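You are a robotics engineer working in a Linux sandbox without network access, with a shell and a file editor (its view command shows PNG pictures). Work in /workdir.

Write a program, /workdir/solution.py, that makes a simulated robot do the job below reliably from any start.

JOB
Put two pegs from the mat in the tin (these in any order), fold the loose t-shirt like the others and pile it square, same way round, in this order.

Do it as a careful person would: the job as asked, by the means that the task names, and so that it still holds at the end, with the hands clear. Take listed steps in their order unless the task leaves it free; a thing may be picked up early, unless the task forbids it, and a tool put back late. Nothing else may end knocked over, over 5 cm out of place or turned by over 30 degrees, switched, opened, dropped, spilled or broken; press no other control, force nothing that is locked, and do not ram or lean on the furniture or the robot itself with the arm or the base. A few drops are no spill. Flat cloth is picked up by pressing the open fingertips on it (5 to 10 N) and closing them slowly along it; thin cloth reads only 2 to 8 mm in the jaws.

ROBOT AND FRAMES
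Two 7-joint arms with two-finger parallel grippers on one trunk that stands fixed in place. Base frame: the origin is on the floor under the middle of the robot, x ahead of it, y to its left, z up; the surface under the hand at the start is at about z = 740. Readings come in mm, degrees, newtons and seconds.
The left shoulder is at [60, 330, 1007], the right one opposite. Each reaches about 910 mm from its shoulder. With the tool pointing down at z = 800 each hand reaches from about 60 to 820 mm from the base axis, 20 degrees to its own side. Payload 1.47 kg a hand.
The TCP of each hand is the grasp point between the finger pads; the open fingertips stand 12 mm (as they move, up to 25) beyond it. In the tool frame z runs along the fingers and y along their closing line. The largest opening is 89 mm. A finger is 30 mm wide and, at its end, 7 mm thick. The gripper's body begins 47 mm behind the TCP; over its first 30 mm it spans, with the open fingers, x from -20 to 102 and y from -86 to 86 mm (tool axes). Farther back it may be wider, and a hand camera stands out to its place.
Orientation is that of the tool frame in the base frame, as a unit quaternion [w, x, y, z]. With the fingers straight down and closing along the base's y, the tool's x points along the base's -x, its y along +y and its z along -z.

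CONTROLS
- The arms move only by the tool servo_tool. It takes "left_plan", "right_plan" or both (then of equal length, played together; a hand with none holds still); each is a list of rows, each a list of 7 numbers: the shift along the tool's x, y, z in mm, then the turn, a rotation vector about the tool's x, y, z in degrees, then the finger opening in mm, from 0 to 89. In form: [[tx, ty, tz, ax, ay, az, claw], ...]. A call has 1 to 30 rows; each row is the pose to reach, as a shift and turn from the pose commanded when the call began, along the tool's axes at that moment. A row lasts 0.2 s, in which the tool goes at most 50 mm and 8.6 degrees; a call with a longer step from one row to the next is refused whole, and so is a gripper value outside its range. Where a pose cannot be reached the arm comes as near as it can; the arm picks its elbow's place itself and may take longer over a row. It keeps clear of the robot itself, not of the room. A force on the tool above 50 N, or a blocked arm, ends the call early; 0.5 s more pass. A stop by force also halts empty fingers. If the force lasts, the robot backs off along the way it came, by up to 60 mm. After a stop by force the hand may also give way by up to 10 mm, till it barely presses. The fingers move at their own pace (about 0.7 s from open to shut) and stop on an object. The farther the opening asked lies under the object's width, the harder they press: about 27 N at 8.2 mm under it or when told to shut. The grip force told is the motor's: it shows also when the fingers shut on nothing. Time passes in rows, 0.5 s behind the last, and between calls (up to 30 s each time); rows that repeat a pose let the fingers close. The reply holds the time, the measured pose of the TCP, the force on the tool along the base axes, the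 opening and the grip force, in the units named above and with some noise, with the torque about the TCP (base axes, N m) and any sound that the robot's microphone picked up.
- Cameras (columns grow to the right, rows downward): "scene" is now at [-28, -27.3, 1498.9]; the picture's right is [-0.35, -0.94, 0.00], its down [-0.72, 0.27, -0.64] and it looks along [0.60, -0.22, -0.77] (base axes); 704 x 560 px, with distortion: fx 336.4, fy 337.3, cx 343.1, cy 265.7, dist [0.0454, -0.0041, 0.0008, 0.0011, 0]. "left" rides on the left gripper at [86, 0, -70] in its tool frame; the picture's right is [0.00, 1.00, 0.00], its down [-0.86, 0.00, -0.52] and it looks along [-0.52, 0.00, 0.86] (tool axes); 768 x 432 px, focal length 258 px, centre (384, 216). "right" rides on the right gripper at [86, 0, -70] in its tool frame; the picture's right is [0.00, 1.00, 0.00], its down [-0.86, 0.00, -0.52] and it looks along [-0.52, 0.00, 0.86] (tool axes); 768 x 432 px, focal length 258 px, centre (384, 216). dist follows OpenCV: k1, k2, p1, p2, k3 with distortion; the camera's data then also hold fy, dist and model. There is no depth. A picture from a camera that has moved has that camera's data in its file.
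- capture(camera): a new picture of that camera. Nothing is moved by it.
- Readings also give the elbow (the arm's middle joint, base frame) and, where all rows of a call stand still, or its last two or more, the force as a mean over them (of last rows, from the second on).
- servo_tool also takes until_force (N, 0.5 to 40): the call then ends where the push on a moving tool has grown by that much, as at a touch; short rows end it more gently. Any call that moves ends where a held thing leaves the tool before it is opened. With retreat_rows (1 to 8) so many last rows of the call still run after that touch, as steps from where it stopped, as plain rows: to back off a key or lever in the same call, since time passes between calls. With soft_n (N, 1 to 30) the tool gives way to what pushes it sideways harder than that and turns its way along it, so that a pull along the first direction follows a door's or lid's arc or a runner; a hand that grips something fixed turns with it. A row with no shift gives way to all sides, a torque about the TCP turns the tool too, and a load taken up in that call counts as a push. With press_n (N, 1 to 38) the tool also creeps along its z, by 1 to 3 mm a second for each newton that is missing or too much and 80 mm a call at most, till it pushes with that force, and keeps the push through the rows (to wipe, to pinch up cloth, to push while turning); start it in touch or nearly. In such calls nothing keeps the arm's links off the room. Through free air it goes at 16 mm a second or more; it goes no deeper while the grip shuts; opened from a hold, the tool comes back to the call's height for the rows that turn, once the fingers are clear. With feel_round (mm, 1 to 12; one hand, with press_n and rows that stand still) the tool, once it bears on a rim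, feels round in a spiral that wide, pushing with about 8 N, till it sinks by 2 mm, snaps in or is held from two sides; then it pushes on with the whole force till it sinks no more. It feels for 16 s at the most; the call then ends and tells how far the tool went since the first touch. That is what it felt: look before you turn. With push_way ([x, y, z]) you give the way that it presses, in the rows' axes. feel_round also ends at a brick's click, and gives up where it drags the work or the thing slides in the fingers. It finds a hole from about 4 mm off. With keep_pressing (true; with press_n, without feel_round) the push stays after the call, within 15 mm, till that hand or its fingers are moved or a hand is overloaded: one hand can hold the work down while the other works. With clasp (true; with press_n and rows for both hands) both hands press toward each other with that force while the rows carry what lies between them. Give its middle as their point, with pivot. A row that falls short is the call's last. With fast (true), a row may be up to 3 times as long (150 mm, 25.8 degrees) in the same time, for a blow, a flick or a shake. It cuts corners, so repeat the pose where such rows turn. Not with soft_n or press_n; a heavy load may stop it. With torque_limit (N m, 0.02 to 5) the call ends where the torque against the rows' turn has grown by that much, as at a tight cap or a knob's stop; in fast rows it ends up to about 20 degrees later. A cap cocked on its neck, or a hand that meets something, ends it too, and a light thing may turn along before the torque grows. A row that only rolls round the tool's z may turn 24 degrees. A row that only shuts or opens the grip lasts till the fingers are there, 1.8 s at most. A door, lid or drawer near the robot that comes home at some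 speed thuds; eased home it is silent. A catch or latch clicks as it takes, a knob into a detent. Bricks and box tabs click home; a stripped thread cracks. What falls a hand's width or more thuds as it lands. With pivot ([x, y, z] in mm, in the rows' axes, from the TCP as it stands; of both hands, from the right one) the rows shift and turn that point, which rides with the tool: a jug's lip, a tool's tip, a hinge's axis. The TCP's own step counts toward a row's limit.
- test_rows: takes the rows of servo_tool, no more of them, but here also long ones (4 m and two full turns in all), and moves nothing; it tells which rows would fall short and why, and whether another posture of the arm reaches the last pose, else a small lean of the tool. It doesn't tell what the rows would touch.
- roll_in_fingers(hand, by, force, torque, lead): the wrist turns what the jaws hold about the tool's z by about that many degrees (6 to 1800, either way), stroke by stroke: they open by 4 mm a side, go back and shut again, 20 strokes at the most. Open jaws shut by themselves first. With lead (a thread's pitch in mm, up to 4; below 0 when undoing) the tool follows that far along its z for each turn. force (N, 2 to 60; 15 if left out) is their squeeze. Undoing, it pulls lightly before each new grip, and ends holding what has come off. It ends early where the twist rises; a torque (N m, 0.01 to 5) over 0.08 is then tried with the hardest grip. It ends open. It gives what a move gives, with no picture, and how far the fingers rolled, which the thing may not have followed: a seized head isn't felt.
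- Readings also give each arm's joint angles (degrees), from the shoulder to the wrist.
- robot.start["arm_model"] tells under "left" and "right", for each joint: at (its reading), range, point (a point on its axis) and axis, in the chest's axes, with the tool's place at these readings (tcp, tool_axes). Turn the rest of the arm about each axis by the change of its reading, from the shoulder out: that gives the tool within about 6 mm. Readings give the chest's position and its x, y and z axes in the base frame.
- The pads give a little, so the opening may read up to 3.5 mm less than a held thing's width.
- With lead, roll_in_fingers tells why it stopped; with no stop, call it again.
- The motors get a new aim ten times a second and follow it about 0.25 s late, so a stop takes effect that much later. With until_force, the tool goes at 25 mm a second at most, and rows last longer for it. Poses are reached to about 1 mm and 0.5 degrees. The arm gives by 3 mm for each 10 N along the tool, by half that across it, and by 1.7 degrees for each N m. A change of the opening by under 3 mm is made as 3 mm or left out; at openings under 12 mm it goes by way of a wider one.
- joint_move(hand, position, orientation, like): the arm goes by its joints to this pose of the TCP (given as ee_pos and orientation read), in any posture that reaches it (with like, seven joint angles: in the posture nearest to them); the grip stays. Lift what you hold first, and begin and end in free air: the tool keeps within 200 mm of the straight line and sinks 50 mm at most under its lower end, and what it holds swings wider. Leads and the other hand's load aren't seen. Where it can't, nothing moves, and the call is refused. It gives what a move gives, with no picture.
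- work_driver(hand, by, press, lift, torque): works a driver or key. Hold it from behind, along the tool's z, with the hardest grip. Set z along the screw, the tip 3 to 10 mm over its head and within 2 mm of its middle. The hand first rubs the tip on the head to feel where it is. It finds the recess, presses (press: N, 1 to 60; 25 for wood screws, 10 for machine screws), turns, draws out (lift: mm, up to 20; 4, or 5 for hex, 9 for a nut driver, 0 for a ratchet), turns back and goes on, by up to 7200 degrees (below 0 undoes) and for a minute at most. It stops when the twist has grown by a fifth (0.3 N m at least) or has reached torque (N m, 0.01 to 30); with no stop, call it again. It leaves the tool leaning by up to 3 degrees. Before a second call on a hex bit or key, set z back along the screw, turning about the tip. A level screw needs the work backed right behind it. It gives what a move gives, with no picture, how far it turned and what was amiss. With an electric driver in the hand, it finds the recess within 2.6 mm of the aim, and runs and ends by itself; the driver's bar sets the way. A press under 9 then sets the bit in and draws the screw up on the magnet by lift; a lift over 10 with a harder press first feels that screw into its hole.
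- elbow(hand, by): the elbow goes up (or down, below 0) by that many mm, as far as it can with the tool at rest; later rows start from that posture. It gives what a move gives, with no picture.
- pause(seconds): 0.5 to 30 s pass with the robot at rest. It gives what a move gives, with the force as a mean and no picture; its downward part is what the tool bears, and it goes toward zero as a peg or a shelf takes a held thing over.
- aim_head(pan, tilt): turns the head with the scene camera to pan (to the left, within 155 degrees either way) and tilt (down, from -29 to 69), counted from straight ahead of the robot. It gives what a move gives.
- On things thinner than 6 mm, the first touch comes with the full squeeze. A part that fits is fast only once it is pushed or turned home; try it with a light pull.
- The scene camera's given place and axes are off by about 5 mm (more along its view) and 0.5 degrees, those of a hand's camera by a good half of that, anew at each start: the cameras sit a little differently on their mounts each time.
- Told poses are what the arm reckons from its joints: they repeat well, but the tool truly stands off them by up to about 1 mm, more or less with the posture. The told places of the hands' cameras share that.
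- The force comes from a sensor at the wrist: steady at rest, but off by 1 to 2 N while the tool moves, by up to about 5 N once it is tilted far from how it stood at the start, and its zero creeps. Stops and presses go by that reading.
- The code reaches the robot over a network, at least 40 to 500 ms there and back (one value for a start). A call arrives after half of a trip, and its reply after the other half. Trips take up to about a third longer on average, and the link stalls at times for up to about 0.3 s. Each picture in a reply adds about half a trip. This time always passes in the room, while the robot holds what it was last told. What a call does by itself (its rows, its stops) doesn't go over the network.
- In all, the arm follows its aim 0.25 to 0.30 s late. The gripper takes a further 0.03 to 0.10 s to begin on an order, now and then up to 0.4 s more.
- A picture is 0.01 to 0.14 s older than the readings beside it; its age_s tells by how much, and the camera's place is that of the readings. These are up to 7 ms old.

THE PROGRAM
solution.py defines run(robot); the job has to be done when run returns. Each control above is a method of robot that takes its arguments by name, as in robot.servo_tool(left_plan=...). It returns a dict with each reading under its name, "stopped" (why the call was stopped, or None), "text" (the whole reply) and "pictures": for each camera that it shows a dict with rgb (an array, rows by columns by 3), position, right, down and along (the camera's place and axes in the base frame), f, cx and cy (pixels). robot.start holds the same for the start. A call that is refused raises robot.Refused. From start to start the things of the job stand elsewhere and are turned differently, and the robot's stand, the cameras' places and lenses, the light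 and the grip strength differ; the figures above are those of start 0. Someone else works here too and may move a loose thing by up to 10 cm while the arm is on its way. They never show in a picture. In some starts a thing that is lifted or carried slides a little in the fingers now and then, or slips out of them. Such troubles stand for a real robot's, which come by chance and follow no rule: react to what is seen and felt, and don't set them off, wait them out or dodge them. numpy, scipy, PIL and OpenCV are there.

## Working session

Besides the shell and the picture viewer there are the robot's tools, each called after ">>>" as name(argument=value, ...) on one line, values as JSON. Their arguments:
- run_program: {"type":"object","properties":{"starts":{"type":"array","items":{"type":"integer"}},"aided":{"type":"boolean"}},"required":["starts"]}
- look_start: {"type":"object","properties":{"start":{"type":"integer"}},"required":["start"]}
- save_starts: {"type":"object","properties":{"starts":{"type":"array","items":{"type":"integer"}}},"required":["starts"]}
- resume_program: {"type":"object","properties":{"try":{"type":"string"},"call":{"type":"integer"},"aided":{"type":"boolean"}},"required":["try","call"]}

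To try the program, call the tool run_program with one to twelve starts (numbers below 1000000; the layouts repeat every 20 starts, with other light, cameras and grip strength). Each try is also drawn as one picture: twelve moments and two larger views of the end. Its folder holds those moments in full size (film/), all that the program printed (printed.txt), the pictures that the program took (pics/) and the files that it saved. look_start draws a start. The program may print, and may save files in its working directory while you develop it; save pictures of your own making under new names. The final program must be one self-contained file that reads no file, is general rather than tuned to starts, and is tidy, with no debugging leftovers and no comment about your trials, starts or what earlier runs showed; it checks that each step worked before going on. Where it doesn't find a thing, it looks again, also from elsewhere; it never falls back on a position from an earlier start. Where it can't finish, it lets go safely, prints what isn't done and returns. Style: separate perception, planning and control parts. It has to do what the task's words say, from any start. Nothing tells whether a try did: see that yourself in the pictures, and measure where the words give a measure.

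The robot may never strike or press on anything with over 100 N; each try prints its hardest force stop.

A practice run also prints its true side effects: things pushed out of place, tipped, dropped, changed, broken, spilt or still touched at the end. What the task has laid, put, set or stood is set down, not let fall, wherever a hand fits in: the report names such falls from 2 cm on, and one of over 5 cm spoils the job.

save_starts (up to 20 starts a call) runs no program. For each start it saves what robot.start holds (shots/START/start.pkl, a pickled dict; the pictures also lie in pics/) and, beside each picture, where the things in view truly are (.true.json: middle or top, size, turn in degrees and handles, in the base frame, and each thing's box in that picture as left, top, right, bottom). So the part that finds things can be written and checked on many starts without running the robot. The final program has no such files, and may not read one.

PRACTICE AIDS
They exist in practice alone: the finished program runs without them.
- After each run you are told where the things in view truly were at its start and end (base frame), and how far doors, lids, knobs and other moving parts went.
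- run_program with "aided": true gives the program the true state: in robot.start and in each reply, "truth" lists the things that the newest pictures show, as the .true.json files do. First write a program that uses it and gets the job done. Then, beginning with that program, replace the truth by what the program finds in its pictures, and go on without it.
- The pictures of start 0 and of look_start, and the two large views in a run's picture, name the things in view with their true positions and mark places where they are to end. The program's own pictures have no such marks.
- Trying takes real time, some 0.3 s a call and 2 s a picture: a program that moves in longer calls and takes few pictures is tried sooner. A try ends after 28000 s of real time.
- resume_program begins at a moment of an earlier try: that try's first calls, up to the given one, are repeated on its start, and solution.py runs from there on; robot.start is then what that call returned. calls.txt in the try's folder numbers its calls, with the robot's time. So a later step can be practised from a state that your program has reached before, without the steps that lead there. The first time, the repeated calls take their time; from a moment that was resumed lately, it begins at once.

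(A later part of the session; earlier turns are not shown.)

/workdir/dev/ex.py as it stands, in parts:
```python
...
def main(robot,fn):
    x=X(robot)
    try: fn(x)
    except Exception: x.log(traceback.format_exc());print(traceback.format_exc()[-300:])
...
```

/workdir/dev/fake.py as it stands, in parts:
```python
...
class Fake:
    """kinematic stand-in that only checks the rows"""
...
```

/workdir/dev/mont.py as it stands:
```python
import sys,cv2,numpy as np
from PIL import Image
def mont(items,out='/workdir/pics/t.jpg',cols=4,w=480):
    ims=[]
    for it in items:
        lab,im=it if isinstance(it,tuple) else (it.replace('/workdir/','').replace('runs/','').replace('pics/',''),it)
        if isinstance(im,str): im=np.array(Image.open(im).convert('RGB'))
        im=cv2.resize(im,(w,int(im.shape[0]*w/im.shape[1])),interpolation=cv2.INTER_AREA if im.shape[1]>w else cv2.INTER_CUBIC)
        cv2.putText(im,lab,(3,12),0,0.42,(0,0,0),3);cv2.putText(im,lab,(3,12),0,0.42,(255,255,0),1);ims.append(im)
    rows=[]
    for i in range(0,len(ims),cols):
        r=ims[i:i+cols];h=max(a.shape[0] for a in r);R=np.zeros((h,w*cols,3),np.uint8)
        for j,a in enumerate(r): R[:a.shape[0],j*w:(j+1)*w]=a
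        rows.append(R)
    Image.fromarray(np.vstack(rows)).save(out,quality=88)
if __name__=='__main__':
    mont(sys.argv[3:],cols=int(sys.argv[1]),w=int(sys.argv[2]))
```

```bash
cd /workdir/tmp/start1 && echo $PYTHONPATH && PYTHONPATH=$PYTHONPATH:/workdir/dev python3 -c "
import fake,ex
ex.main(fake.Fake(1),ex.e1)"; grep -v stretch log.txt | cut -c1-250 | head -48; tail -5 log.txt | cut -c1-300
```

```text
[0|0.0] time: 0.0
left_ee_pos: [384.5, 74.1, 1104.9]
left_orientation: [0.0, 0.0, 1.0, 0.0]
left_ft_force: [0.0, 0.0, 0.0]
left_ft_torque: [0.0, 0.0, 0.0]
left_finger_gap: 88.8
left_grasp_force: 0.0
left_joint angles: [39.8, -12.2, -1.3, 107.2, -0.2, 85.0, -141.5]
left_elbow: [53.1, 337.8, 1304.0]
right_ee_pos: [429.5, -410.8, 1074.3]
right_orientation: [0.001, -0.001, 1.0, 0.0]
right_ft_force: [0.0, 0.0, 0.0]
right_ft_torque: [0.0, 0.0, 0.0]
right_finger_gap: 88.8
right_grasp_force: 0.1
right_joint angles: [-69.1, -29.8, 43.5, 118.2, 20.1, 84.6, 148.4]
right_elbow: [54.0, -211.9, 1280.0]
chest position: [-0.0, -0.3, 1007.0]
chest axes: [[1.0, 0.0004, 0.0], [-0.0004, 1.0, 0.0], [0.0, 0.0, 1.0]]
head pan, tilt: [-19.1, 52.0]
[0|1.7] look l [420, 30, 1000, -45, 0, 0] gap 89.0 F [0.0, 0.0, 0.0] q [38, -1, 2, 113, 0, 68, -5]; r [450, -400, 1200, 0, 31, 0] gap 89.0 F [0.0, 0.0, 0.0] q [-11, -36, -2, 123, 6, 63, -14]; 
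[0|1.7] snap 1 heap [[444, -360, 742], [519, -342, 741], [541, -463, 741], [463, -292, 743], [615, -418, 741]] 0.17 867.0
[0|4.6] grab r [559, -337, 815, 0, 0, 0] gap 3 F [0.0, 0.0, 0.0] q [-9, 18, 8, 121, -4, 41, 2]; 
[0|7.3] lift r [420, -260, 1250, -30, 0, 0] gap 3 F [0.0, 0.0, 0.0] q [-7, -11, 15, 80, 3, 110, 38]; 
[0|7.3] snap 2 hang [[444, -360, 742], [519, -342, 741], [541, -463, 741], [463, -292, 743], [615, -418, 741]] 0.17 867.0
[0|7.3] hang 448.98675067137543 true 509.0
[0|10.8] lay1 r [560, -570, 785, -30, 0, 0] gap 3 F [0.0, 0.0, 0.0] q [-22, 30, -3, 108, 3, 42, 3]; 
[0|12.1] release r [560, -570, 855, -30, 0, 0] gap 30.0 F [0.0, 0.0, 0.0] q [-22, 23, -4, 106, 2, 51, 3]; 
[0|13.8] look l [420, 30, 1000, -45, 0, 0] gap 89.0 F [0.0, 0.0, 0.0] q [38, -1, 2, 113, 0, 68, -5]; r [450, -400, 1200, 0, 31, 0] gap 89.0 F [0.0, 0.0, 0.0] q [-15, -36, 1, 122, 9, 64, -16]; 
[1|13.8] snap 3 laid1 [[444, -360, 742], [519, -342, 741], [541, -463, 741], [463, -292, 743], [615, -418, 741]] 0.17 867.0
[1|15.3] over r [442, -306, 849, -44, 0, 0] gap 40.0 F [0.0, 0.0, 0.0] q [-27, -6, 30, 145, 5, 41, 44]; 
[1|16.4] down r [442, -306, 773, -44, 0, 0] gap 40.0 F [0.0, 0.0, 0.0] q [-28, 8, 30, 147, -8, 27, 54]; 
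[1|18.3] pinch r [442, -306, 773, -44, 0, 0] gap 3 F [0.0, 0.0, 0.0] q [-28, 8, 30, 147, -8, 27, 54]; 
[1|21.4] lift2 r [420, -260, 1320, -90, 3, 1] gap 3 F [0.0, 0.0, 0.0] q [-37, -3, 45, 57, 3, 122, 99]; 
[1|21.4] snap 4 hang [[444, -360, 742], [519, -342, 741], [541, -463, 741], [463, -292, 743], [615, -418, 741]] 0.17 867.0
[1|21.4] hang 518.9867506713755 true 579.0
[1|24.3] lay2 l [430, -170, 960, -60, 12, -22] gap 89.0 F [0.0, 0.0, 0.0] q [45, 14, 8, 110, 2, 31, -9]; r [470, -560, 989, -90, 0, 0] gap 3 F [0.0, 0.0, 0.0] q [-50, -1, 21, 114, 0, 67, 60]; 
[1|24.3] snap 5 tip [[444, -360, 742], [519, -342, 741], [541, -463, 741], [463, -292, 743], [615, -418, 741]] 0.17 867.0
[1|25.6] over l [528, -292, 853, -53, 13, -17] gap 40.0 F [0.0, 0.0, 0.0] q [51, 57, 3, 57, -4, 45, 2]; 
[1|26.7] down l [528, -292, 777, -53, 13, -17] gap 40.0 F [0.0, 0.0, 0.0] q [51, 64, 3, 58, -4, 38, 2]; 
[1|28.6] pinch l [528, -292, 777, -53, 13, -17] gap 3 F [0.0, 0.0, 0.0] q [51, 64, 3, 58, -4, 38, 2]; 
[1|30.3] up l [528, -262, 977, -53, 13, -17] gap 3 F [0.0, 0.0, 0.0] q [49, 45, 4, 57, -3, 57, 0]; r [470, -560, 1039, -90, 0, 0] gap 3 F [0.0, 0.0, 0.0] q [-51, -2, 21, 107, 1, 75, 60]; 
[1|32.0] raise l [450, -180, 1180, -53, 13, -17] gap 3 F [0.0, 0.0, 0.0] q [49, 21, 5, 62, -2, 76, 1]; r [450, -580, 1180, -90, 0, 0] gap 3 F [0.0, 0.0, 0.0] q [-52, 2, 20, 80, -1, 99, 58]; 
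[1|40.1] snap 6 pair [[444, -360, 742], [519, -342, 741], [541, -463, 741], [463, -292, 743], [615, -418, 741]] 0.17 867.0
[1|41.8] ready l [370, -92, 1115, -53, 0, 0] gap 3 F [0.0, 0.0, 0.0] q [49, 11, 6, 80, -1, 90, 1]; r [370, -708, 1115, -90, 0, 0] gap 3 F [0.0, 0.0, 0.0] q [-64, 3, 13, 89, -1, 88, 40]; 
[1|44.1] fling l [330, -92, 780, -53, 0, 0] gap 3 F [0.0, 0.0, 0.0] q [54, 23, 4, 121, -2, 36, 6]; r [330, -708, 780, -90, 0, 0] gap 3 F [0.0, 0.0, 0.0] q [-71, 18, 16, 130, -9, 33, 42]; 
[1|45.4] release l [330, -92, 850, -53, 0, 0] gap 30.0 F [0.0, 0.0, 0.0] q [54, 15, 4, 119, -1, 46, 5]; r [330, -708, 850, -90, 0, 0] gap 30.0 F [0.0, 0.0, 0.0] q [-73, 9, 19, 128, -4, 44, 39]; 
[1|47.5] look l [420, 30, 1000, -53, 0, 0] gap 89.0 F [0.0, 0.0, 0.0] q [44, -1, -4, 113, 0, 68, -13]; r [450, -400, 1200, 0, 31, 0] gap 89.0 F [0.0, 0.0, 0.0] q [-47, -40, 20, 121, 28, 70, -32]; 
[2|100.2] ready l [370, -172, 1205, -56, 8, -13] gap 3 F [0.0, 0.0, 0.0] q [60, 17, -3, 60, 1, 88, 2]; r [370, -628, 1205, 36, 0, 0] gap 3 F [0.0, 0.0, 0.0] q [-133, 19, 109, 80, -19, 106, -64]; 
[2|102.9] fling l [330, -173, 780, -56, 0, 0] gap 3 F [0.0, 0.0, 0.0] q [65, 33, -4, 104, 3, 43, 4]; r [330, -628, 780, 36, 0, 0] gap 3 F [0.0, 0.0, 0.0] q [-121, 27, 70, 140, -43, 38, -52]; 
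[2|104.2] release l [330, -173, 850, -56, 0, 0] gap 30.0 F [0.0, 0.0, 0.0] q [66, 26, -5, 102, 3, 52, 4]; r [330, -628, 850, 36, 0, 0] gap 30.0 F [0.0, 0.0, 0.0] q [-142, 23, 95, 139, -31, 47, -60]; 
[2|105.9] look l [420, 30, 1000, -56, 0, 0] gap 89.0 F [0.0, 0.0, 0.0] q [54, -1, -14, 113, 0, 68, -16]; r [450, -400, 1200, 0, 31, 0] gap 89.0 F [0.0, 0.0, 0.0] q [-165, 39, 162, 122, -11, 64, 0]; 
[3|105.9] snap 11 hem [[444, -360, 742], [519, -342, 741], [541, -463, 741], [463, -292, 743], [615, -418, 741]] 0.17 867.0
```

>>> run_program(starts=[0,1,2,3,4,5,6,7,8,9,10,11], aided=true)

```text
start 0: the program ran to its end; ended at 44 s after 18 calls; force stops 0; side effects: te tee is still touched; picture: runs/005_start0/film.png
truly, at the start (base frame, mm): peg middle [510.0, -32.0, 756.0], turned -74.0 degrees; tin top [620.0, -28.0, 752.0], turned -88.0 degrees; peg middle [450.0, -35.0, 756.0], turned -99.0 degrees; green t-shirt middle [524.0, -365.0, 775.0], its own corners (two of the hem, then the upper outer ends) [[443.0, -360.0, 742.0], [519.0, -342.0, 741.0], [541.0, -463.0, 741.0], [463.0, -292.0, 743.0]], the middle of its top edge [615.0, -418.0, 741.0], 17% lying open; mat middle [550.0, -31.0, 744.0], turned -88.0 degrees; tin middle [620.0, -28.0, 768.0], turned -88.0 degrees
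truly, at the end (base frame, mm): peg middle [510.0, -32.0, 756.0], turned -74.0 degrees; tin top [620.0, -28.0, 752.0], turned -88.0 degrees; peg middle [450.0, -35.0, 756.0], turned -99.0 degrees; green t-shirt middle [434.0, -290.0, 1035.0], its own corners (two of the hem, then the upper outer ends) [[403.0, -217.0, 962.0], [411.0, -256.0, 786.0], [491.0, -342.0, 823.0], [435.0, -252.0, 1314.0]], the middle of its top edge [498.0, -236.0, 1060.0], 12% lying open; mat middle [550.0, -31.0, 744.0], turned -88.0 degrees; tin middle [620.0, -28.0, 768.0], turned -88.0 degrees
 return _wrapfunc(a, 'argmax', axis=axis, out=out, **kwds)
    return bound(*args, **kwds)
ValueError: attempt to get argmax of an empty sequence

start 1: the program ran to its end; ended at 149 s after 71 calls; force stops 0; side effects: none; picture: runs/005_start1/film.png
truly, at the start (base frame, mm): peg middle [388.0, 16.0, 756.0], turned -123.0 degrees; tin top [546.0, -48.0, 752.0], turned -112.0 degrees; peg middle [444.0, -7.0, 756.0], turned -98.0 degrees; green t-shirt middle [524.0, -365.0, 775.0], its own corners (two of the hem, then the upper outer ends) [[444.0, -360.0, 742.0], [519.0, -342.0, 741.0], [541.0, -463.0, 741.0], [463.0, -292.0, 743.0]], the middle of its top edge [615.0, -418.0, 741.0], 17% lying open; mat middle [481.0, -22.0, 744.0], turned -112.0 degrees; tin middle [546.0, -48.0, 768.0], turned -112.0 degrees
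truly, at the end (base frame, mm): peg middle [388.0, 16.0, 756.0], turned -123.0 degrees; tin top [588.0, -32.0, 752.0], turned -122.0 degrees; peg middle [444.0, -6.0, 756.0], turned -98.0 degrees; green t-shirt middle [487.0, -431.0, 750.0], its own corners (two of the hem, then the upper outer ends) [[364.0, -553.0, 758.0], [352.0, -253.0, 748.0], [592.0, -260.0, 741.0], [606.0, -594.0, 748.0]], the middle of its top edge [442.0, -432.0, 742.0], 54% lying open; mat middle [481.0, -21.0, 744.0], turned -112.0 degrees; tin middle [588.0, -32.0, 768.0], turned -122.0 degrees

start 2: the program ran to its end; ended at 36 s after 18 calls; force stops 0; side effects: te tee is still touched; picture: runs/005_start2/film.png
truly, at the start (base frame, mm): peg middle [456.0, -111.0, 756.0], turned -98.0 degrees; tin top [626.0, -103.0, 752.0], turned -87.0 degrees; peg middle [516.0, -109.0, 756.0], turned -73.0 degrees; green t-shirt middle [524.0, -365.0, 775.0], its own corners (two of the hem, then the upper outer ends) [[444.0, -360.0, 742.0], [519.0, -342.0, 741.0], [541.0, -463.0, 741.0], [463.0, -292.0, 743.0]], the middle of its top edge [615.0, -418.0, 741.0], 17% lying open; mat middle [556.0, -107.0, 744.0], turned -87.0 degrees; tin middle [626.0, -103.0, 768.0], turned -87.0 degrees
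truly, at the end (base frame, mm): peg middle [456.0, -111.0, 756.0], turned -98.0 degrees; tin top [626.0, -103.0, 752.0], turned -87.0 degrees; peg middle [516.0, -109.0, 756.0], turned -73.0 degrees; green t-shirt middle [440.0, -301.0, 1045.0], its own corners (two of the hem, then the upper outer ends) [[403.0, -259.0, 964.0], [370.0, -322.0, 793.0], [486.0, -272.0, 833.0], [433.0, -249.0, 1322.0]], the middle of its top edge [393.0, -271.0, 1077.0], 12% lying open; mat middle [556.0, -107.0, 744.0], turned -87.0 degrees; tin middle [626.0, -103.0, 768.0], turned -87.0 degrees
 return _wrapfunc(a, 'argmax', axis=axis, out=out, **kwds)
    return bound(*args, **kwds)
ValueError: attempt to get argmax of an empty sequence

start 3: the program ran to its end; ended at 152 s after 84 calls; force stops 0; side effects: none; picture: runs/005_start3/film.png
truly, at the start (base frame, mm): peg middle [483.0, 3.0, 756.0], turned -83.0 degrees; tin top [592.0, -11.0, 752.0], turned -97.0 degrees; peg middle [424.0, 11.0, 756.0], turned -108.0 degrees; green t-shirt middle [524.0, -365.0, 775.0], its own corners (two of the hem, then the upper outer ends) [[443.0, -360.0, 742.0], [519.0, -342.0, 741.0], [541.0, -463.0, 741.0], [463.0, -292.0, 743.0]], the middle of its top edge [615.0, -418.0, 741.0], 17% lying open; mat middle [523.0, -2.0, 744.0], turned -97.0 degrees; tin middle [592.0, -11.0, 768.0], turned -97.0 degrees
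truly, at the end (base frame, mm): peg middle [483.0, 3.0, 756.0], turned -83.0 degrees; tin top [592.0, -11.0, 752.0], turned -97.0 degrees; peg middle [424.0, 11.0, 756.0], turned -108.0 degrees; green t-shirt middle [498.0, -665.0, 772.0], its own corners (two of the hem, then the upper outer ends) [[575.0, -624.0, 754.0], [399.0, -629.0, 742.0], [459.0, -631.0, 741.0], [319.0, -681.0, 764.0]], the middle of its top edge [550.0, -756.0, 812.0], 22% lying open; mat middle [523.0, -2.0, 744.0], turned -97.0 degrees; tin middle [592.0, -11.0, 768.0], turned -97.0 degrees

start 4: the program ran to its end; ended at 150 s after 74 calls; force stops 1, the hardest at 50 N; side effects: none; picture: runs/005_start4/film.png
truly, at the start (base frame, mm): peg middle [388.0, -92.0, 756.0], turned -72.0 degrees; tin top [537.0, -11.0, 752.0], turned -61.0 degrees; peg middle [441.0, -64.0, 756.0], turned -47.0 degrees; green t-shirt middle [506.0, -385.0, 775.0], its own corners (two of the hem, then the upper outer ends) [[587.0, -390.0, 742.0], [511.0, -408.0, 741.0], [489.0, -287.0, 741.0], [567.0, -458.0, 743.0]], the middle of its top edge [415.0, -332.0, 741.0], 17% lying open; tin middle [537.0, -11.0, 768.0], turned -61.0 degrees; mat middle [476.0, -45.0, 744.0], turned -61.0 degrees
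truly, at the end (base frame, mm): peg middle [388.0, -92.0, 756.0], turned -72.0 degrees; tin top [537.0, -11.0, 752.0], turned -61.0 degrees; peg middle [441.0, -64.0, 756.0], turned -47.0 degrees; green t-shirt middle [493.0, -591.0, 761.0], its own corners (two of the hem, then the upper outer ends) [[516.0, -610.0, 750.0], [648.0, -589.0, 750.0], [374.0, -483.0, 744.0], [323.0, -529.0, 743.0]], the middle of its top edge [338.0, -675.0, 757.0], 31% lying open; tin middle [537.0, -11.0, 768.0], turned -61.0 degrees; mat middle [476.0, -45.0, 744.0], turned -61.0 degrees

start 5: the program ran to its end; ended at 149 s after 73 calls; force stops 0; side effects: none; picture: runs/005_start5/film.png
truly, at the start (base frame, mm): peg middle [389.0, 30.0, 756.0], turned -106.0 degrees; tin top [558.0, 15.0, 752.0], turned -95.0 degrees; peg middle [449.0, 25.0, 756.0], turned -81.0 degrees; green t-shirt middle [524.0, -365.0, 775.0], its own corners (two of the hem, then the upper outer ends) [[444.0, -360.0, 742.0], [519.0, -342.0, 741.0], [541.0, -463.0, 741.0], [463.0, -292.0, 743.0]], the middle of its top edge [615.0, -418.0, 741.0], 17% lying open; mat middle [489.0, 21.0, 744.0], turned -95.0 degrees; tin middle [558.0, 15.0, 768.0], turned -95.0 degrees
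truly, at the end (base frame, mm): peg middle [389.0, 30.0, 756.0], turned -106.0 degrees; tin top [558.0, 15.0, 752.0], turned -95.0 degrees; peg middle [449.0, 25.0, 756.0], turned -81.0 degrees; green t-shirt middle [489.0, -607.0, 760.0], its own corners (two of the hem, then the upper outer ends) [[402.0, -652.0, 750.0], [556.0, -654.0, 800.0], [389.0, -556.0, 741.0], [547.0, -578.0, 750.0]], the middle of its top edge [501.0, -667.0, 742.0], 21% lying open; mat middle [489.0, 21.0, 744.0], turned -95.0 degrees; tin middle [558.0, 15.0, 768.0], turned -95.0 degrees

start 6: the program ran to its end; ended at 136 s after 67 calls; force stops 0; side effects: none; picture: runs/005_start6/film.png
truly, at the start (base frame, mm): peg middle [497.0, -64.0, 756.0], turned -69.0 degrees; tin top [606.0, -51.0, 752.0], turned -83.0 degrees; peg middle [437.0, -71.0, 756.0], turned -94.0 degrees; green t-shirt middle [506.0, -385.0, 775.0], its own corners (two of the hem, then the upper outer ends) [[587.0, -389.0, 742.0], [511.0, -408.0, 741.0], [490.0, -287.0, 741.0], [567.0, -458.0, 743.0]], the middle of its top edge [415.0, -332.0, 741.0], 17% lying open; mat middle [537.0, -59.0, 744.0], turned -83.0 degrees; tin middle [606.0, -51.0, 768.0], turned -83.0 degrees
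truly, at the end (base frame, mm): peg middle [497.0, -64.0, 756.0], turned -69.0 degrees; tin top [606.0, -51.0, 752.0], turned -83.0 degrees; peg middle [437.0, -71.0, 756.0], turned -94.0 degrees; green t-shirt middle [528.0, -604.0, 758.0], its own corners (two of the hem, then the upper outer ends) [[321.0, -644.0, 751.0], [572.0, -590.0, 741.0], [593.0, -520.0, 750.0], [321.0, -607.0, 747.0]], the middle of its top edge [571.0, -631.0, 763.0], 30% lying open; mat middle [537.0, -59.0, 744.0], turned -83.0 degrees; tin middle [606.0, -51.0, 768.0], turned -83.0 degrees

start 7: the program ran to its end; ended at 40 s after 18 calls; force stops 0; side effects: te tee is still touched; picture: runs/005_start7/film.png
truly, at the start (base frame, mm): peg middle [492.0, 16.0, 756.0], turned -68.0 degrees; tin top [601.0, 32.0, 752.0], turned -82.0 degrees; peg middle [432.0, 8.0, 756.0], turned -93.0 degrees; green t-shirt middle [506.0, -385.0, 775.0], its own corners (two of the hem, then the upper outer ends) [[587.0, -390.0, 742.0], [511.0, -408.0, 741.0], [489.0, -287.0, 741.0], [567.0, -458.0, 743.0]], the middle of its top edge [415.0, -332.0, 741.0], 17% lying open; mat middle [531.0, 22.0, 744.0], turned -82.0 degrees; tin middle [601.0, 32.0, 768.0], turned -82.0 degrees
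truly, at the end (base frame, mm): peg middle [492.0, 16.0, 756.0], turned -68.0 degrees; tin top [601.0, 32.0, 752.0], turned -82.0 degrees; peg middle [432.0, 8.0, 756.0], turned -93.0 degrees; green t-shirt middle [432.0, -295.0, 1047.0], its own corners (two of the hem, then the upper outer ends) [[431.0, -241.0, 1320.0], [370.0, -262.0, 1095.0], [345.0, -292.0, 831.0], [386.0, -232.0, 947.0]], the middle of its top edge [472.0, -337.0, 858.0], 9% lying open; mat middle [531.0, 22.0, 744.0], turned -82.0 degrees; tin middle [601.0, 32.0, 768.0], turned -82.0 degrees
 return _wrapfunc(a, 'argmax', axis=axis, out=out, **kwds)
    return bound(*args, **kwds)
ValueError: attempt to get argmax of an empty sequence

start 8: the program ran to its end; ended at 144 s after 69 calls; force stops 1, the hardest at 50 N; side effects: none; picture: runs/005_start8/film.png
truly, at the start (base frame, mm): peg middle [490.0, 29.0, 756.0], turned -76.0 degrees; tin top [600.0, 28.0, 752.0], turned -90.0 degrees; peg middle [430.0, 29.0, 756.0], turned -101.0 degrees; green t-shirt middle [506.0, -385.0, 775.0], its own corners (two of the hem, then the upper outer ends) [[587.0, -389.0, 742.0], [511.0, -408.0, 741.0], [490.0, -287.0, 741.0], [567.0, -458.0, 743.0]], the middle of its top edge [415.0, -332.0, 741.0], 17% lying open; mat middle [530.0, 28.0, 744.0], turned -90.0 degrees; tin middle [600.0, 28.0, 768.0], turned -90.0 degrees
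truly, at the end (base frame, mm): peg middle [490.0, 29.0, 756.0], turned -76.0 degrees; tin top [600.0, 28.0, 752.0], turned -90.0 degrees; peg middle [430.0, 29.0, 756.0], turned -101.0 degrees; green t-shirt middle [456.0, -402.0, 748.0], its own corners (two of the hem, then the upper outer ends) [[661.0, -454.0, 742.0], [685.0, -277.0, 750.0], [353.0, -143.0, 751.0], [385.0, -662.0, 750.0]], the middle of its top edge [430.0, -394.0, 747.0], 61% lying open; folded green t-shirt middle [509.0, -798.0, 779.0], turned -108.0 degrees; folded green t-shirt middle [519.0, -798.0, 758.0], turned -110.0 degrees; cream linen board middle [515.0, -797.0, 744.0], turned -109.0 degrees; tin middle [600.0, 28.0, 768.0], turned -90.0 degrees; mat middle [530.0, 28.0, 744.0], turned -90.0 degrees; napkin middle [824.0, -815.0, 759.0], its own corners [[815.0, -798.0, 741.0], [761.0, -888.0, 747.0], [861.0, -955.0, 743.0], [903.0, -736.0, 741.0]], 35% lying open

start 9: the program ran to its end; ended at 135 s after 70 calls; force stops 0; side effects: none; picture: runs/005_start9/film.png
truly, at the start (base frame, mm): peg middle [482.0, -57.0, 756.0], turned -95.0 degrees; tin top [586.0, -92.0, 752.0], turned -109.0 degrees; peg middle [425.0, -37.0, 756.0], turned -120.0 degrees; green t-shirt middle [506.0, -385.0, 775.0], its own corners (two of the hem, then the upper outer ends) [[587.0, -389.0, 742.0], [511.0, -408.0, 741.0], [490.0, -287.0, 741.0], [567.0, -458.0, 743.0]], the middle of its top edge [415.0, -332.0, 741.0], 17% lying open; mat middle [520.0, -69.0, 744.0], turned -109.0 degrees; folded green t-shirt middle [488.0, -767.0, 779.0], turned -95.0 degrees; folded green t-shirt middle [497.0, -768.0, 758.0], turned -97.0 degrees; tin middle [586.0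, -92.0, 768.0], turned -109.0 degrees; cream linen board middle [493.0, -765.0, 744.0], turned -96.0 degrees
truly, at the end (base frame, mm): peg middle [482.0, -57.0, 756.0], turned -95.0 degrees; tin top [586.0, -92.0, 752.0], turned -109.0 degrees; peg middle [425.0, -37.0, 756.0], turned -120.0 degrees; green t-shirt middle [475.0, -589.0, 761.0], its own corners (two of the hem, then the upper outer ends) [[304.0, -649.0, 770.0], [588.0, -663.0, 758.0], [432.0, -415.0, 745.0], [448.0, -619.0, 765.0]], the middle of its top edge [415.0, -591.0, 742.0], 27% lying open; mat middle [520.0, -69.0, 744.0], turned -109.0 degrees; tin middle [586.0, -92.0, 768.0], turned -109.0 degrees

start 10: the program ran to its end; ended at 187 s after 77 calls; force stops 0; side effects: none; picture: runs/005_start10/film.png
truly, at the start (base frame, mm): peg middle [464.0, -16.0, 756.0], turned -71.0 degrees; tin top [574.0, -6.0, 752.0], turned -85.0 degrees; peg middle [405.0, -21.0, 756.0], turned -96.0 degrees; green t-shirt middle [524.0, -365.0, 775.0], its own corners (two of the hem, then the upper outer ends) [[444.0, -360.0, 742.0], [519.0, -342.0, 741.0], [541.0, -463.0, 741.0], [463.0, -292.0, 743.0]], the middle of its top edge [615.0, -418.0, 741.0], 17% lying open; tin middle [574.0, -6.0, 768.0], turned -85.0 degrees; mat middle [504.0, -12.0, 744.0], turned -85.0 degrees
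truly, at the end (base frame, mm): peg middle [464.0, -16.0, 756.0], turned -71.0 degrees; tin top [574.0, -6.0, 752.0], turned -85.0 degrees; peg middle [405.0, -21.0, 756.0], turned -96.0 degrees; green t-shirt middle [523.0, -173.0, 760.0], its own corners (two of the hem, then the upper outer ends) [[610.0, -65.0, 762.0], [321.0, -156.0, 762.0], [564.0, -111.0, 751.0], [457.0, -334.0, 742.0]], the middle of its top edge [495.0, -149.0, 742.0], 28% lying open; mat middle [504.0, -12.0, 744.0], turned -85.0 degrees; tin middle [574.0, -6.0, 768.0], turned -85.0 degrees

start 11: the program ran to its end; ended at 153 s after 71 calls; force stops 0; side effects: none; picture: runs/005_start11/film.png
truly, at the start (base frame, mm): peg middle [384.0, -70.0, 756.0], turned -103.0 degrees; tin top [554.0, -77.0, 752.0], turned -92.0 degrees; peg middle [444.0, -72.0, 756.0], turned -78.0 degrees; green t-shirt middle [524.0, -365.0, 775.0], its own corners (two of the hem, then the upper outer ends) [[444.0, -360.0, 742.0], [519.0, -342.0, 741.0], [541.0, -463.0, 741.0], [463.0, -292.0, 743.0]], the middle of its top edge [615.0, -418.0, 741.0], 17% lying open; tin middle [554.0, -77.0, 768.0], turned -92.0 degrees; mat middle [484.0, -74.0, 744.0], turned -92.0 degrees; folded green t-shirt middle [508.0, -796.0, 779.0], turned -71.0 degrees; folded green t-shirt middle [517.0, -783.0, 758.0], turned -74.0 degrees; cream linen board middle [512.0, -792.0, 744.0], turned -72.0 degrees
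truly, at the end (base frame, mm): peg middle [384.0, -70.0, 756.0], turned -103.0 degrees; tin top [554.0, -77.0, 752.0], turned -92.0 degrees; peg middle [444.0, -72.0, 756.0], turned -78.0 degrees; green t-shirt middle [484.0, -357.0, 748.0], its own corners (two of the hem, then the upper outer ends) [[340.0, -559.0, 758.0], [393.0, -229.0, 756.0], [581.0, -218.0, 743.0], [596.0, -521.0, 741.0]], the middle of its top edge [538.0, -308.0, 742.0], 59% lying open; mat middle [484.0, -74.0, 744.0], turned -92.0 degrees; tin middle [554.0, -77.0, 768.0], turned -92.0 degrees
```

```bash
cd /workdir && cut -c1-230 runs/005_start8/log.txt | tail -n +24 | grep -v '^\[.*stretch l' ; grep -h -A1 lift2 runs/005_start{0,2}/log.txt | cut -c1-300;  grep -h lay2 runs/005_start{0,2}/log.txt | cut -c1-400; python3 dev/mont.py 4 480 runs/005_start8/v*.png
```

```text
[171|16.0] lift r [420, -259, 1250, -30, 0, 0] gap 3.2 F [-0.5, 0.0, 0.1] q [-10, -11, 17, 80, 3, 111, 38]; 
[177|16.0] snap 2 hang [[502, -244, 955], [476, -309, 1024], [421, -267, 1005], [484, -354, 975], [391, -191, 1072]] 0.13 1254.0
[177|16.0] hang 241.61003293930793 true 294.5
[279|20.0] lay1 r [516, -469, 785, -30, 0, 0] gap 3.2 F [-0.6, 0.5, 0.9] q [-23, 18, 6, 127, -3, 35, 16]; 
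[307|21.6] release r [516, -468, 854, -30, 0, 0] gap 30.4 F [-0.2, -0.1, -0.5] q [-23, 10, 7, 125, -2, 45, 14]; 
[319|23.3] look l [420, 30, 1000, -45, 0, 0] gap 88.8 F [-0.3, 0.7, -0.3] q [35, -1, 4, 113, 0, 68, -5]; r [450, -401, 1201, 0, 31, 0] gap 88.8 F [-0.3, -0.1, 0.0] q [-18, -36, 3, 122, 10, 64, -17]; 
[321|23.3] snap 3 laid1 [[514, -272, 741], [487, -347, 748], [429, -332, 741], [494, -376, 741], [406, -361, 788]] 0.18 808.0
[325|25.7] over r [517, -261, 849, 76, 0, 0] gap 40.0 F [-0.2, -0.2, 0.0] q [0, 8, 9, 128, -2, 44, -66]; 
[334|26.8] down r [518, -261, 774, 77, 0, 0] gap 40.0 F [-0.3, -0.3, 0.3] q [0, 18, 8, 130, -5, 32, -65]; 
[457|34.3] pinch r [519, -261, 770, 77, 0, 0] gap 6.0 F [-1.5, 0.3, 7.4] q [0, 19, 8, 130, -5, 31, -64]; 
[551|40.0] lift2 r [420, -261, 1316, -90, 3, 1] gap 4.4 F [-0.1, -0.2, -1.0] q [-10, -3, 19, 59, 1, 121, 100]; 
[557|40.0] snap 4 hang [[415, -256, 1268], [483, -285, 1081], [441, -147, 834], [471, -188, 934], [374, -251, 861]] 0.09 1309.0
[557|40.0] hang 570.8311947427565 true 481.5999999999999
[612|44.1] lay2 l [431, -170, 960, -60, 12, -22] gap 88.8 F [0.1, 0.5, -0.2] q [42, 14, 12, 110, 0, 32, -8]; r [469, -559, 1042, -90, 0, 0] gap 4.4 F [-0.4, -0.3, -0.4] q [-25, -2, -4, 107, 0, 75, 61]; 
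[616|44.1] snap 5 tip [[460, -554, 994], [519, -577, 801], [452, -270, 741], [499, -384, 745], [407, -372, 742]] 0.2 1034.0
[638|46.2] over l [448, -285, 853, -85, 5, -8] gap 39.6 F [0.1, 0.0, 0.3] q [52, 53, 10, 59, -10, 59, -23]; 
[658|48.1] down l [447, -286, 776, -85, 5, -8] gap 39.6 F [-0.2, 0.1, -0.3] q [53, 59, 9, 62, -10, 51, -22]; 
[749|55.8] pinch l [447, -288, 768, -84, 5, -8] gap 5.6 F [-1.3, 0.5, 4.9] q [53, 61, 9, 60, -10, 51, -22]; 
[785|58.3] up l [448, -257, 963, -84, 5, -8] gap 5.2 F [0.1, 0.4, -0.1] q [50, 44, 11, 57, -8, 70, -24]; r [470, -560, 1090, -90, 0, 0] gap 4.4 F [-0.2, -0.5, -0.3] q [-25, -1, -4, 98, 0, 83, 60]; 
[812|60.2] raise l [449, -180, 1181, -85, 13, -17] gap 5.2 F [0.3, 0.4, -0.2] q [44, 21, 13, 63, -6, 76, -29]; r [449, -579, 1180, -90, 0, 0] gap 4.4 F [-0.3, 0.3, -0.1] q [-26, 1, -6, 80, 0, 98, 58]; 
[875|65.6] stretched 510
[879|65.6] snap 6 pair [[438, -633, 1135], [480, -460, 989], [452, -111, 1154], [454, -486, 809], [459, -238, 932]] 0.12 1176.0
[938|70.3] lay l [330, -148, 780, -84, 0, 0] gap 5.2 F [0.0, -0.6, -0.7] q [50, 30, 11, 109, -9, 42, -18]; r [330, -649, 781, -90, 0, 0] gap 4.4 F [0.0, 0.9, 0.6] q [-38, 11, -11, 140, 4, 30, 37]; 
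[955|72.0] release l [331, -148, 850, -84, 0, 0] gap 30.4 F [0.3, 0.1, 0.1] q [49, 23, 13, 107, -7, 51, -19]; r [330, -650, 851, -90, 0, 0] gap 30.4 F [-0.1, 0.0, -0.1] q [-37, 1, -13, 137, 0, 42, 40]; 
[959|74.2] look l [421, 30, 1000, -84, 0, 0] gap 88.8 F [0.2, 0.5, -0.3] q [33, -1, 6, 113, 0, 68, -45]; r [449, -399, 1200, 0, 31, 0] gap 88.8 F [-0.5, -0.2, 0.4] q [-10, -36, -2, 123, 6, 63, -14]; 
[961|74.2] snap 7 pair [[342, -654, 741], [497, -481, 756], [310, -141, 749], [661, -514, 741], [555, -261, 742]] 0.7 771.0
[961|74.2] {'left': (array([ 310., -141.]), 90.0), 'right': (array([ 642.34807515, -506.78157225]), 248.84320762502372)}
[964|76.5] over l [309, -140, 848, 0, 0, 0] gap 40.0 F [0.6, 0.2, -0.5] q [54, 20, 9, 112, -4, 49, 65]; 
[970|77.7] down l [310, -140, 773, 0, 0, 0] gap 40.0 F [0.5, 0.1, -0.4] q [55, 28, 8, 114, -6, 39, 66]; 
[1056|84.8] pinch l [311, -144, 768, 0, 0, 0] gap 4.8 F [0.5, -1.3, 6.8] q [55, 29, 8, 113, -6, 37, 66]; 
[1074|86.3]  l [310, -121, 783, 0, 0, 0] gap 2.4 F [0.0, 0.3, -0.5] q [53, 25, 8, 118, -5, 38, 64]; 
[1091|88.0] over r [643, -507, 850, -21, 0, 0] gap 39.6 F [-0.1, -0.5, 0.6] q [-13, 34, -5, 90, 3, 56, 2]; 
[1103|89.3] down r [642, -508, 772, -21, 0, 0] gap 39.6 F [-0.4, -0.4, -0.2] q [-13, 40, -4, 93, 4, 47, 2]; 
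[1147|92.8] pinch r [645, -507, 767, -21, 0, 0] gap 3.2 F [-1.0, 0.8, 8.2] q [-14, 41, -4, 92, 4, 46, 2]; 
[1170|94.4] up l [310, -121, 932, 0, 0, 0] gap 2.4 F [0.1, 0.0, -0.8] q [52, 11, 10, 110, -2, 60, 62]; r [643, -507, 911, -21, 0, 0] gap 3.2 F [-0.4, 0.1, 0.1] q [-13, 30, -5, 86, 3, 64, 3]; 
[1202|96.8] raise l [450, -180, 1220, 0, 17, -22] gap 2.4 F [0.1, 0.5, -1.0] q [47, 17, 8, 63, -3, 72, 54]; r [449, -579, 1220, -21, 0, 0] gap 3.2 F [-0.3, 0.1, -0.1] q [-22, 6, -12, 68, 1, 107, -12]; 
[1249|101.7] stretched 525
[1252|101.7] snap 8 sleeves [[424, -566, 855], [460, -248, 831], [454, -122, 1202], [461, -647, 1193], [480, -375, 1127]] 0.15 1209.0
[1304|106.6] lay l [330, -142, 782, 0, 0, 0] gap 2.4 F [0.5, -0.8, 0.2] q [54, 29, 6, 111, -4, 40, 62]; r [331, -658, 780, -21, 0, 0] gap 3.2 F [-0.5, 1.4, 0.2] q [-32, 12, -17, 138, 7, 30, -35]; 
[1320|108.4] release l [329, -142, 851, 0, 0, 0] gap 30.4 F [0.1, 0.1, -0.5] q [54, 22, 7, 109, -3, 50, 62]; r [331, -660, 850, -21, 0, 0] gap 30.4 F [-0.4, 0.1, 0.3] q [-31, 2, -19, 136, 1, 42, -30]; 
[1323|110.3] look l [420, 30, 1000, 0, 0, 0] gap 88.8 F [0.1, -0.1, -0.5] q [40, -1, -1, 113, 0, 68, 40]; r [450, -398, 1199, 0, 31, 0] gap 88.8 F [-0.3, -0.1, 0.4] q [-16, -36, 2, 123, 9, 64, -17]; 
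[1325|110.3] snap 9 sleeves [[631, -610, 742], [671, -278, 752], [326, -140, 754], [326, -664, 757], [404, -396, 746]] 0.73 765.0
[1325|110.3] {'left': (array([ 655.39889504, -290.51421288]), -51.265634137121054), 'right': (array([ 619.23906512, -593.8234611 ]), 216.01852139683157)}
[1328|112.7] over l [647, -284, 852, -46, 39, -41] gap 40.4 F [-0.1, 0.6, 0.3] q [45, 65, 0, 64, -10, -7, 10]; 
[1332|114.0] down l [649, -282, 775, -46, 39, -41] gap 40.4 F [0.3, 0.4, -0.5] q [45, 77, -1, 56, -10, -10, 10]; 
[1432|126.1] pinch l [666, -301, 767, -46, 40, -42] gap 4.0 F [-1.6, 0.0, 6.7] q [45, 95, 4, 24, -9, 4, 5];  left hand out of reach, approached as far as the arm can: row 6 (row 6: the arm is stretched; short by 0.0 mm and 0.0 deg
[1446|127.5]  l [666, -280, 779, -46, 40, -41] gap 4.0 F [0.0, 0.3, -0.4] q [47, 108, 26, -4, -23, 18, -3]; 
[1462|129.1] over r [620, -595, 849, -54, 0, 0] gap 40.4 F [-0.4, -0.7, 0.6] q [-24, 35, -2, 87, 2, 57, 28]; 
[1474|130.3] down r [619, -595, 772, -54, 0, 0] gap 40.4 F [-0.7, -0.4, 0.2] q [-24, 42, -2, 90, 2, 48, 27]; 
[1504|133.4] pinch r [622, -593, 767, -54, 0, 0] gap 3.2 F [-0.1, 0.8, 7.1] q [-24, 43, -2, 89, 2, 47, 27]; 
[1516|134.5] up l [667, -282, 782, -46, 40, -41] gap 4.0 F [0.3, 0.1, -0.3] q [47, 108, 26, -3, -23, 18, -3]; r [619, -594, 800, -54, 0, 0] gap 3.2 F [-0.6, 0.0, 0.8] q [-23, 39, -2, 89, 2, 51, 27];  left hand out of reach, approa
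[1532|136.2] raise l [667, -281, 783, -46, 40, -41] gap 4.0 F [0.5, 0.3, -0.6] q [47, 108, 26, -3, -23, 18, -3]; r [601, -584, 841, -54, 0, 0] gap 3.2 F [-0.7, 0.3, 0.0] q [-23, 32, -3, 94, 2, 54, 27];  left hand out of reach, app
[1565|139.2] stretched 300
[1569|139.2] snap 10 hem [[577, -586, 917], [670, -287, 766], [351, -142, 752], [372, -665, 750], [428, -393, 746]] 0.6 935.0
[1582|140.6] lay away l [664, -286, 791, -46, 39, -41] gap 4.4 F [-2.2, -3.9, 2.6] q [47, 107, 26, -4, -23, 19, -3]; r [538, -561, 963, -54, 0, 0] gap 3.2 F [1.5, 4.2, -3.5] q [-22, 12, -4, 103, 1, 65, 28];  left hand out of reach
[1600|142.0] release l [663, -288, 792, -47, 39, -42] gap 30.0 F [0.4, 0.3, -0.6] q [48, 107, 26, -4, -22, 19, -3]; r [538, -561, 964, -55, 0, 0] gap 30.4 F [-1.9, -1.2, -1.2] q [-22, 12, -4, 103, 1, 65, 28]; stopped in row 1 (rig
[1609|144.2] look l [664, -289, 798, -47, 39, -42] gap 30.0 F [0.3, 0.7, -0.4] q [48, 106, 26, -4, -22, 20, -3]; r [540, -559, 932, -54, 0, 0] gap 30.0 F [-0.4, 0.3, 0.4] q [-22, 13, -4, 106, 2, 60, 28];  left hand out of reach, a
[1611|144.2] snap 11 hem [[661, -454, 742], [685, -277, 750], [353, -143, 751], [385, -662, 750], [430, -394, 747]] 0.61 791.0
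[518|41.6] lift2 r [420, -260, 1316, -90, 3, 1] gap 3.1 F [0.2, -0.1, -0.6] q [-36, -4, 43, 58, 3, 122, 98]; 
[522|41.6] snap 4 hang [[381, -195, 939], [394, -224, 760], [488, -303, 794], [422, -246, 1286], [477, -205, 1035]] 0.12 1306.0
--
[405|33.9] lift2 r [421, -262, 1317, -90, 2, 1] gap 3.6 F [0.1, 0.1, -0.8] q [-30, -2, 39, 57, 2, 122, 99]; 
[408|33.9] snap 4 hang [[412, -232, 935], [331, -290, 769], [486, -276, 806], [424, -245, 1294], [397, -251, 1051]] 0.13 1307.0
[544|43.4] lay2 l [420, 30, 1000, -45, 0, 0] gap 88.8 F [0.2, 0.1, -0.1] q [35, -1, 4, 113, 0, 69, -5]; r [432, -266, 1345, -90, 3, 1] gap 3.1 F [-0.4, -0.2, -0.4] q [-13, 17, 50, 26, -22, 138, 108];  right hand out of reach, approached as far as the arm can: row 2 (row 2: the arm is stretched; short by 20.0 mm and 0.0 degrees)
[424|35.5] lay2 l [420, 30, 1000, -45, 0, 0] gap 88.8 F [0.1, 0.0, 0.1] q [35, -1, 5, 113, 0, 68, -5]; r [431, -266, 1345, -90, 3, 1] gap 3.6 F [0.3, 0.0, -0.7] q [-9, 18, 44, 23, -21, 139, 108];  right hand out of reach, approached as far as the arm can: row 2 (row 2: the arm is stretched; short by 26.0 mm and 0.0 degrees)
```

View /workdir/pics/t.jpg

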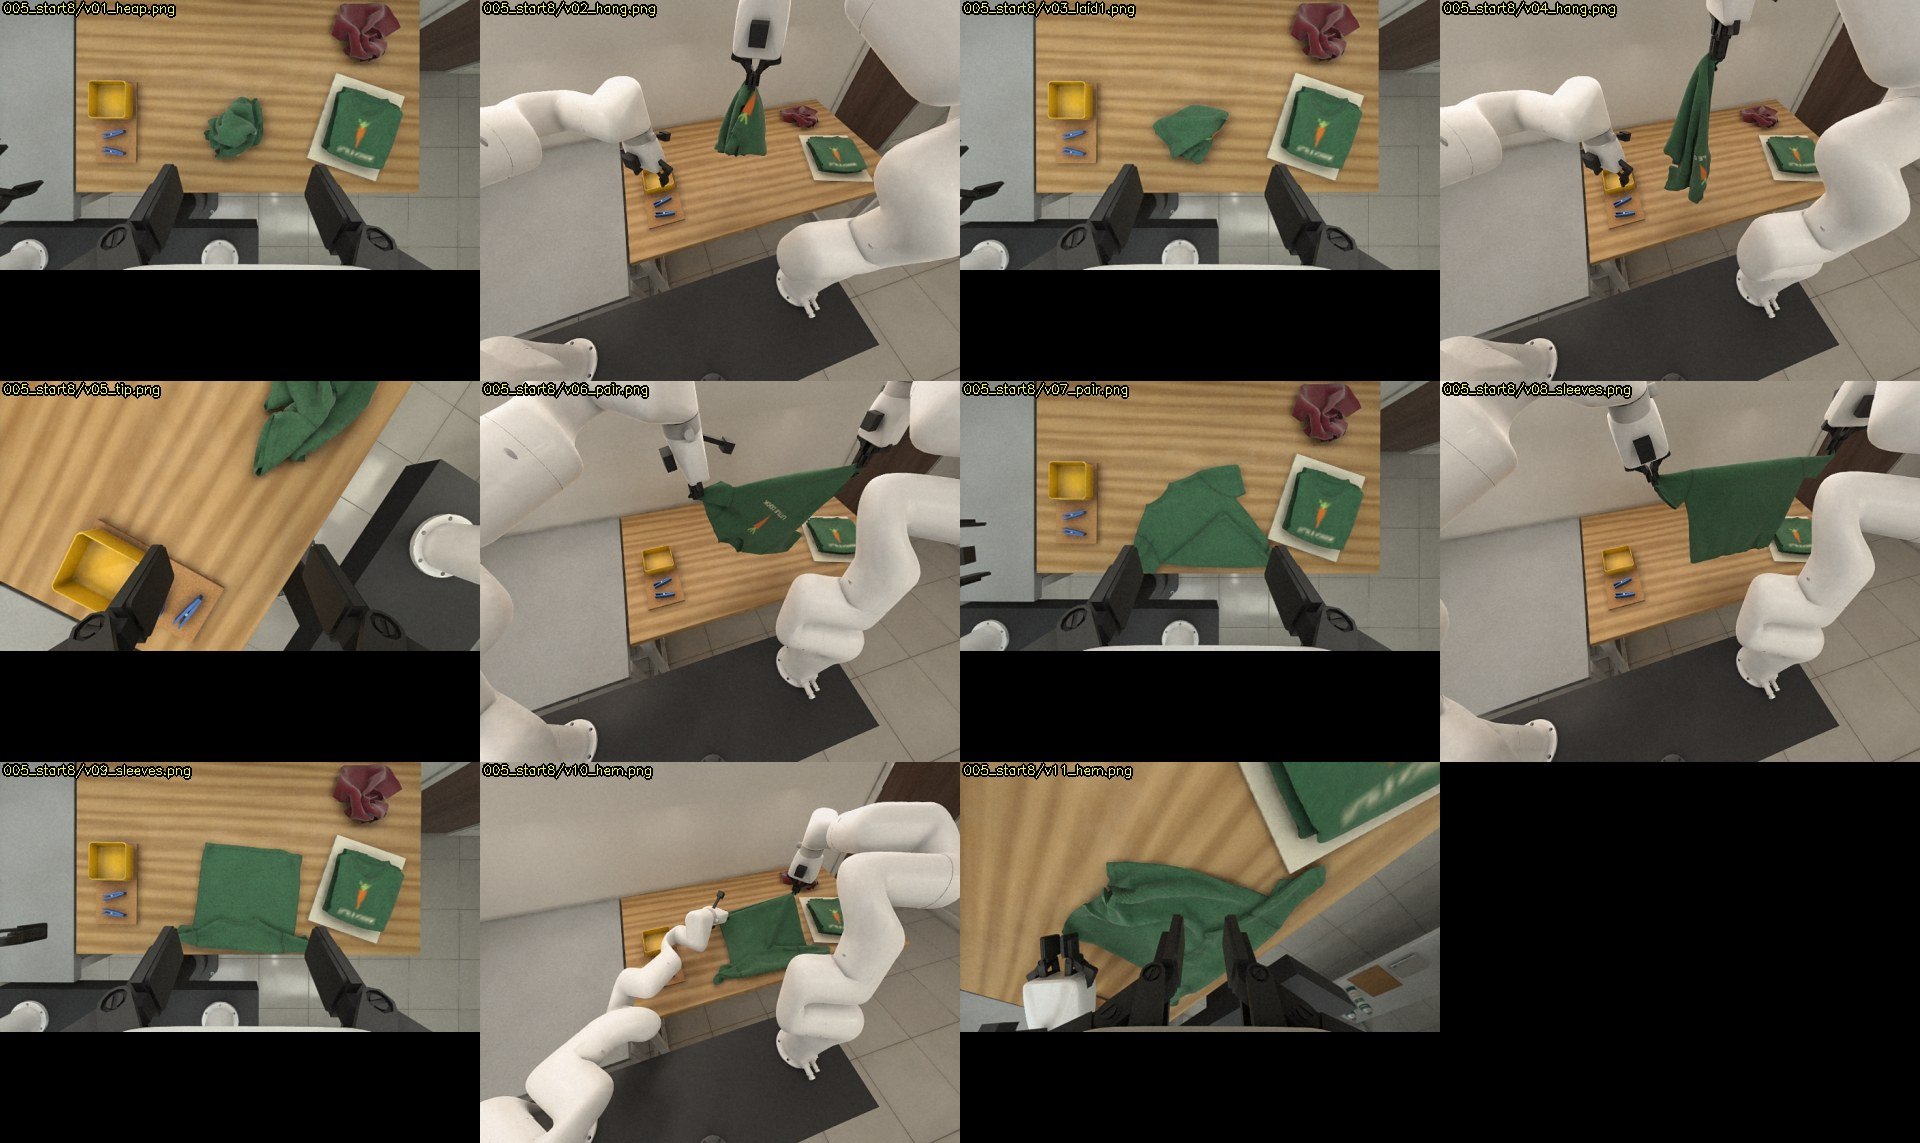

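View /workdir/pics/t.jpg

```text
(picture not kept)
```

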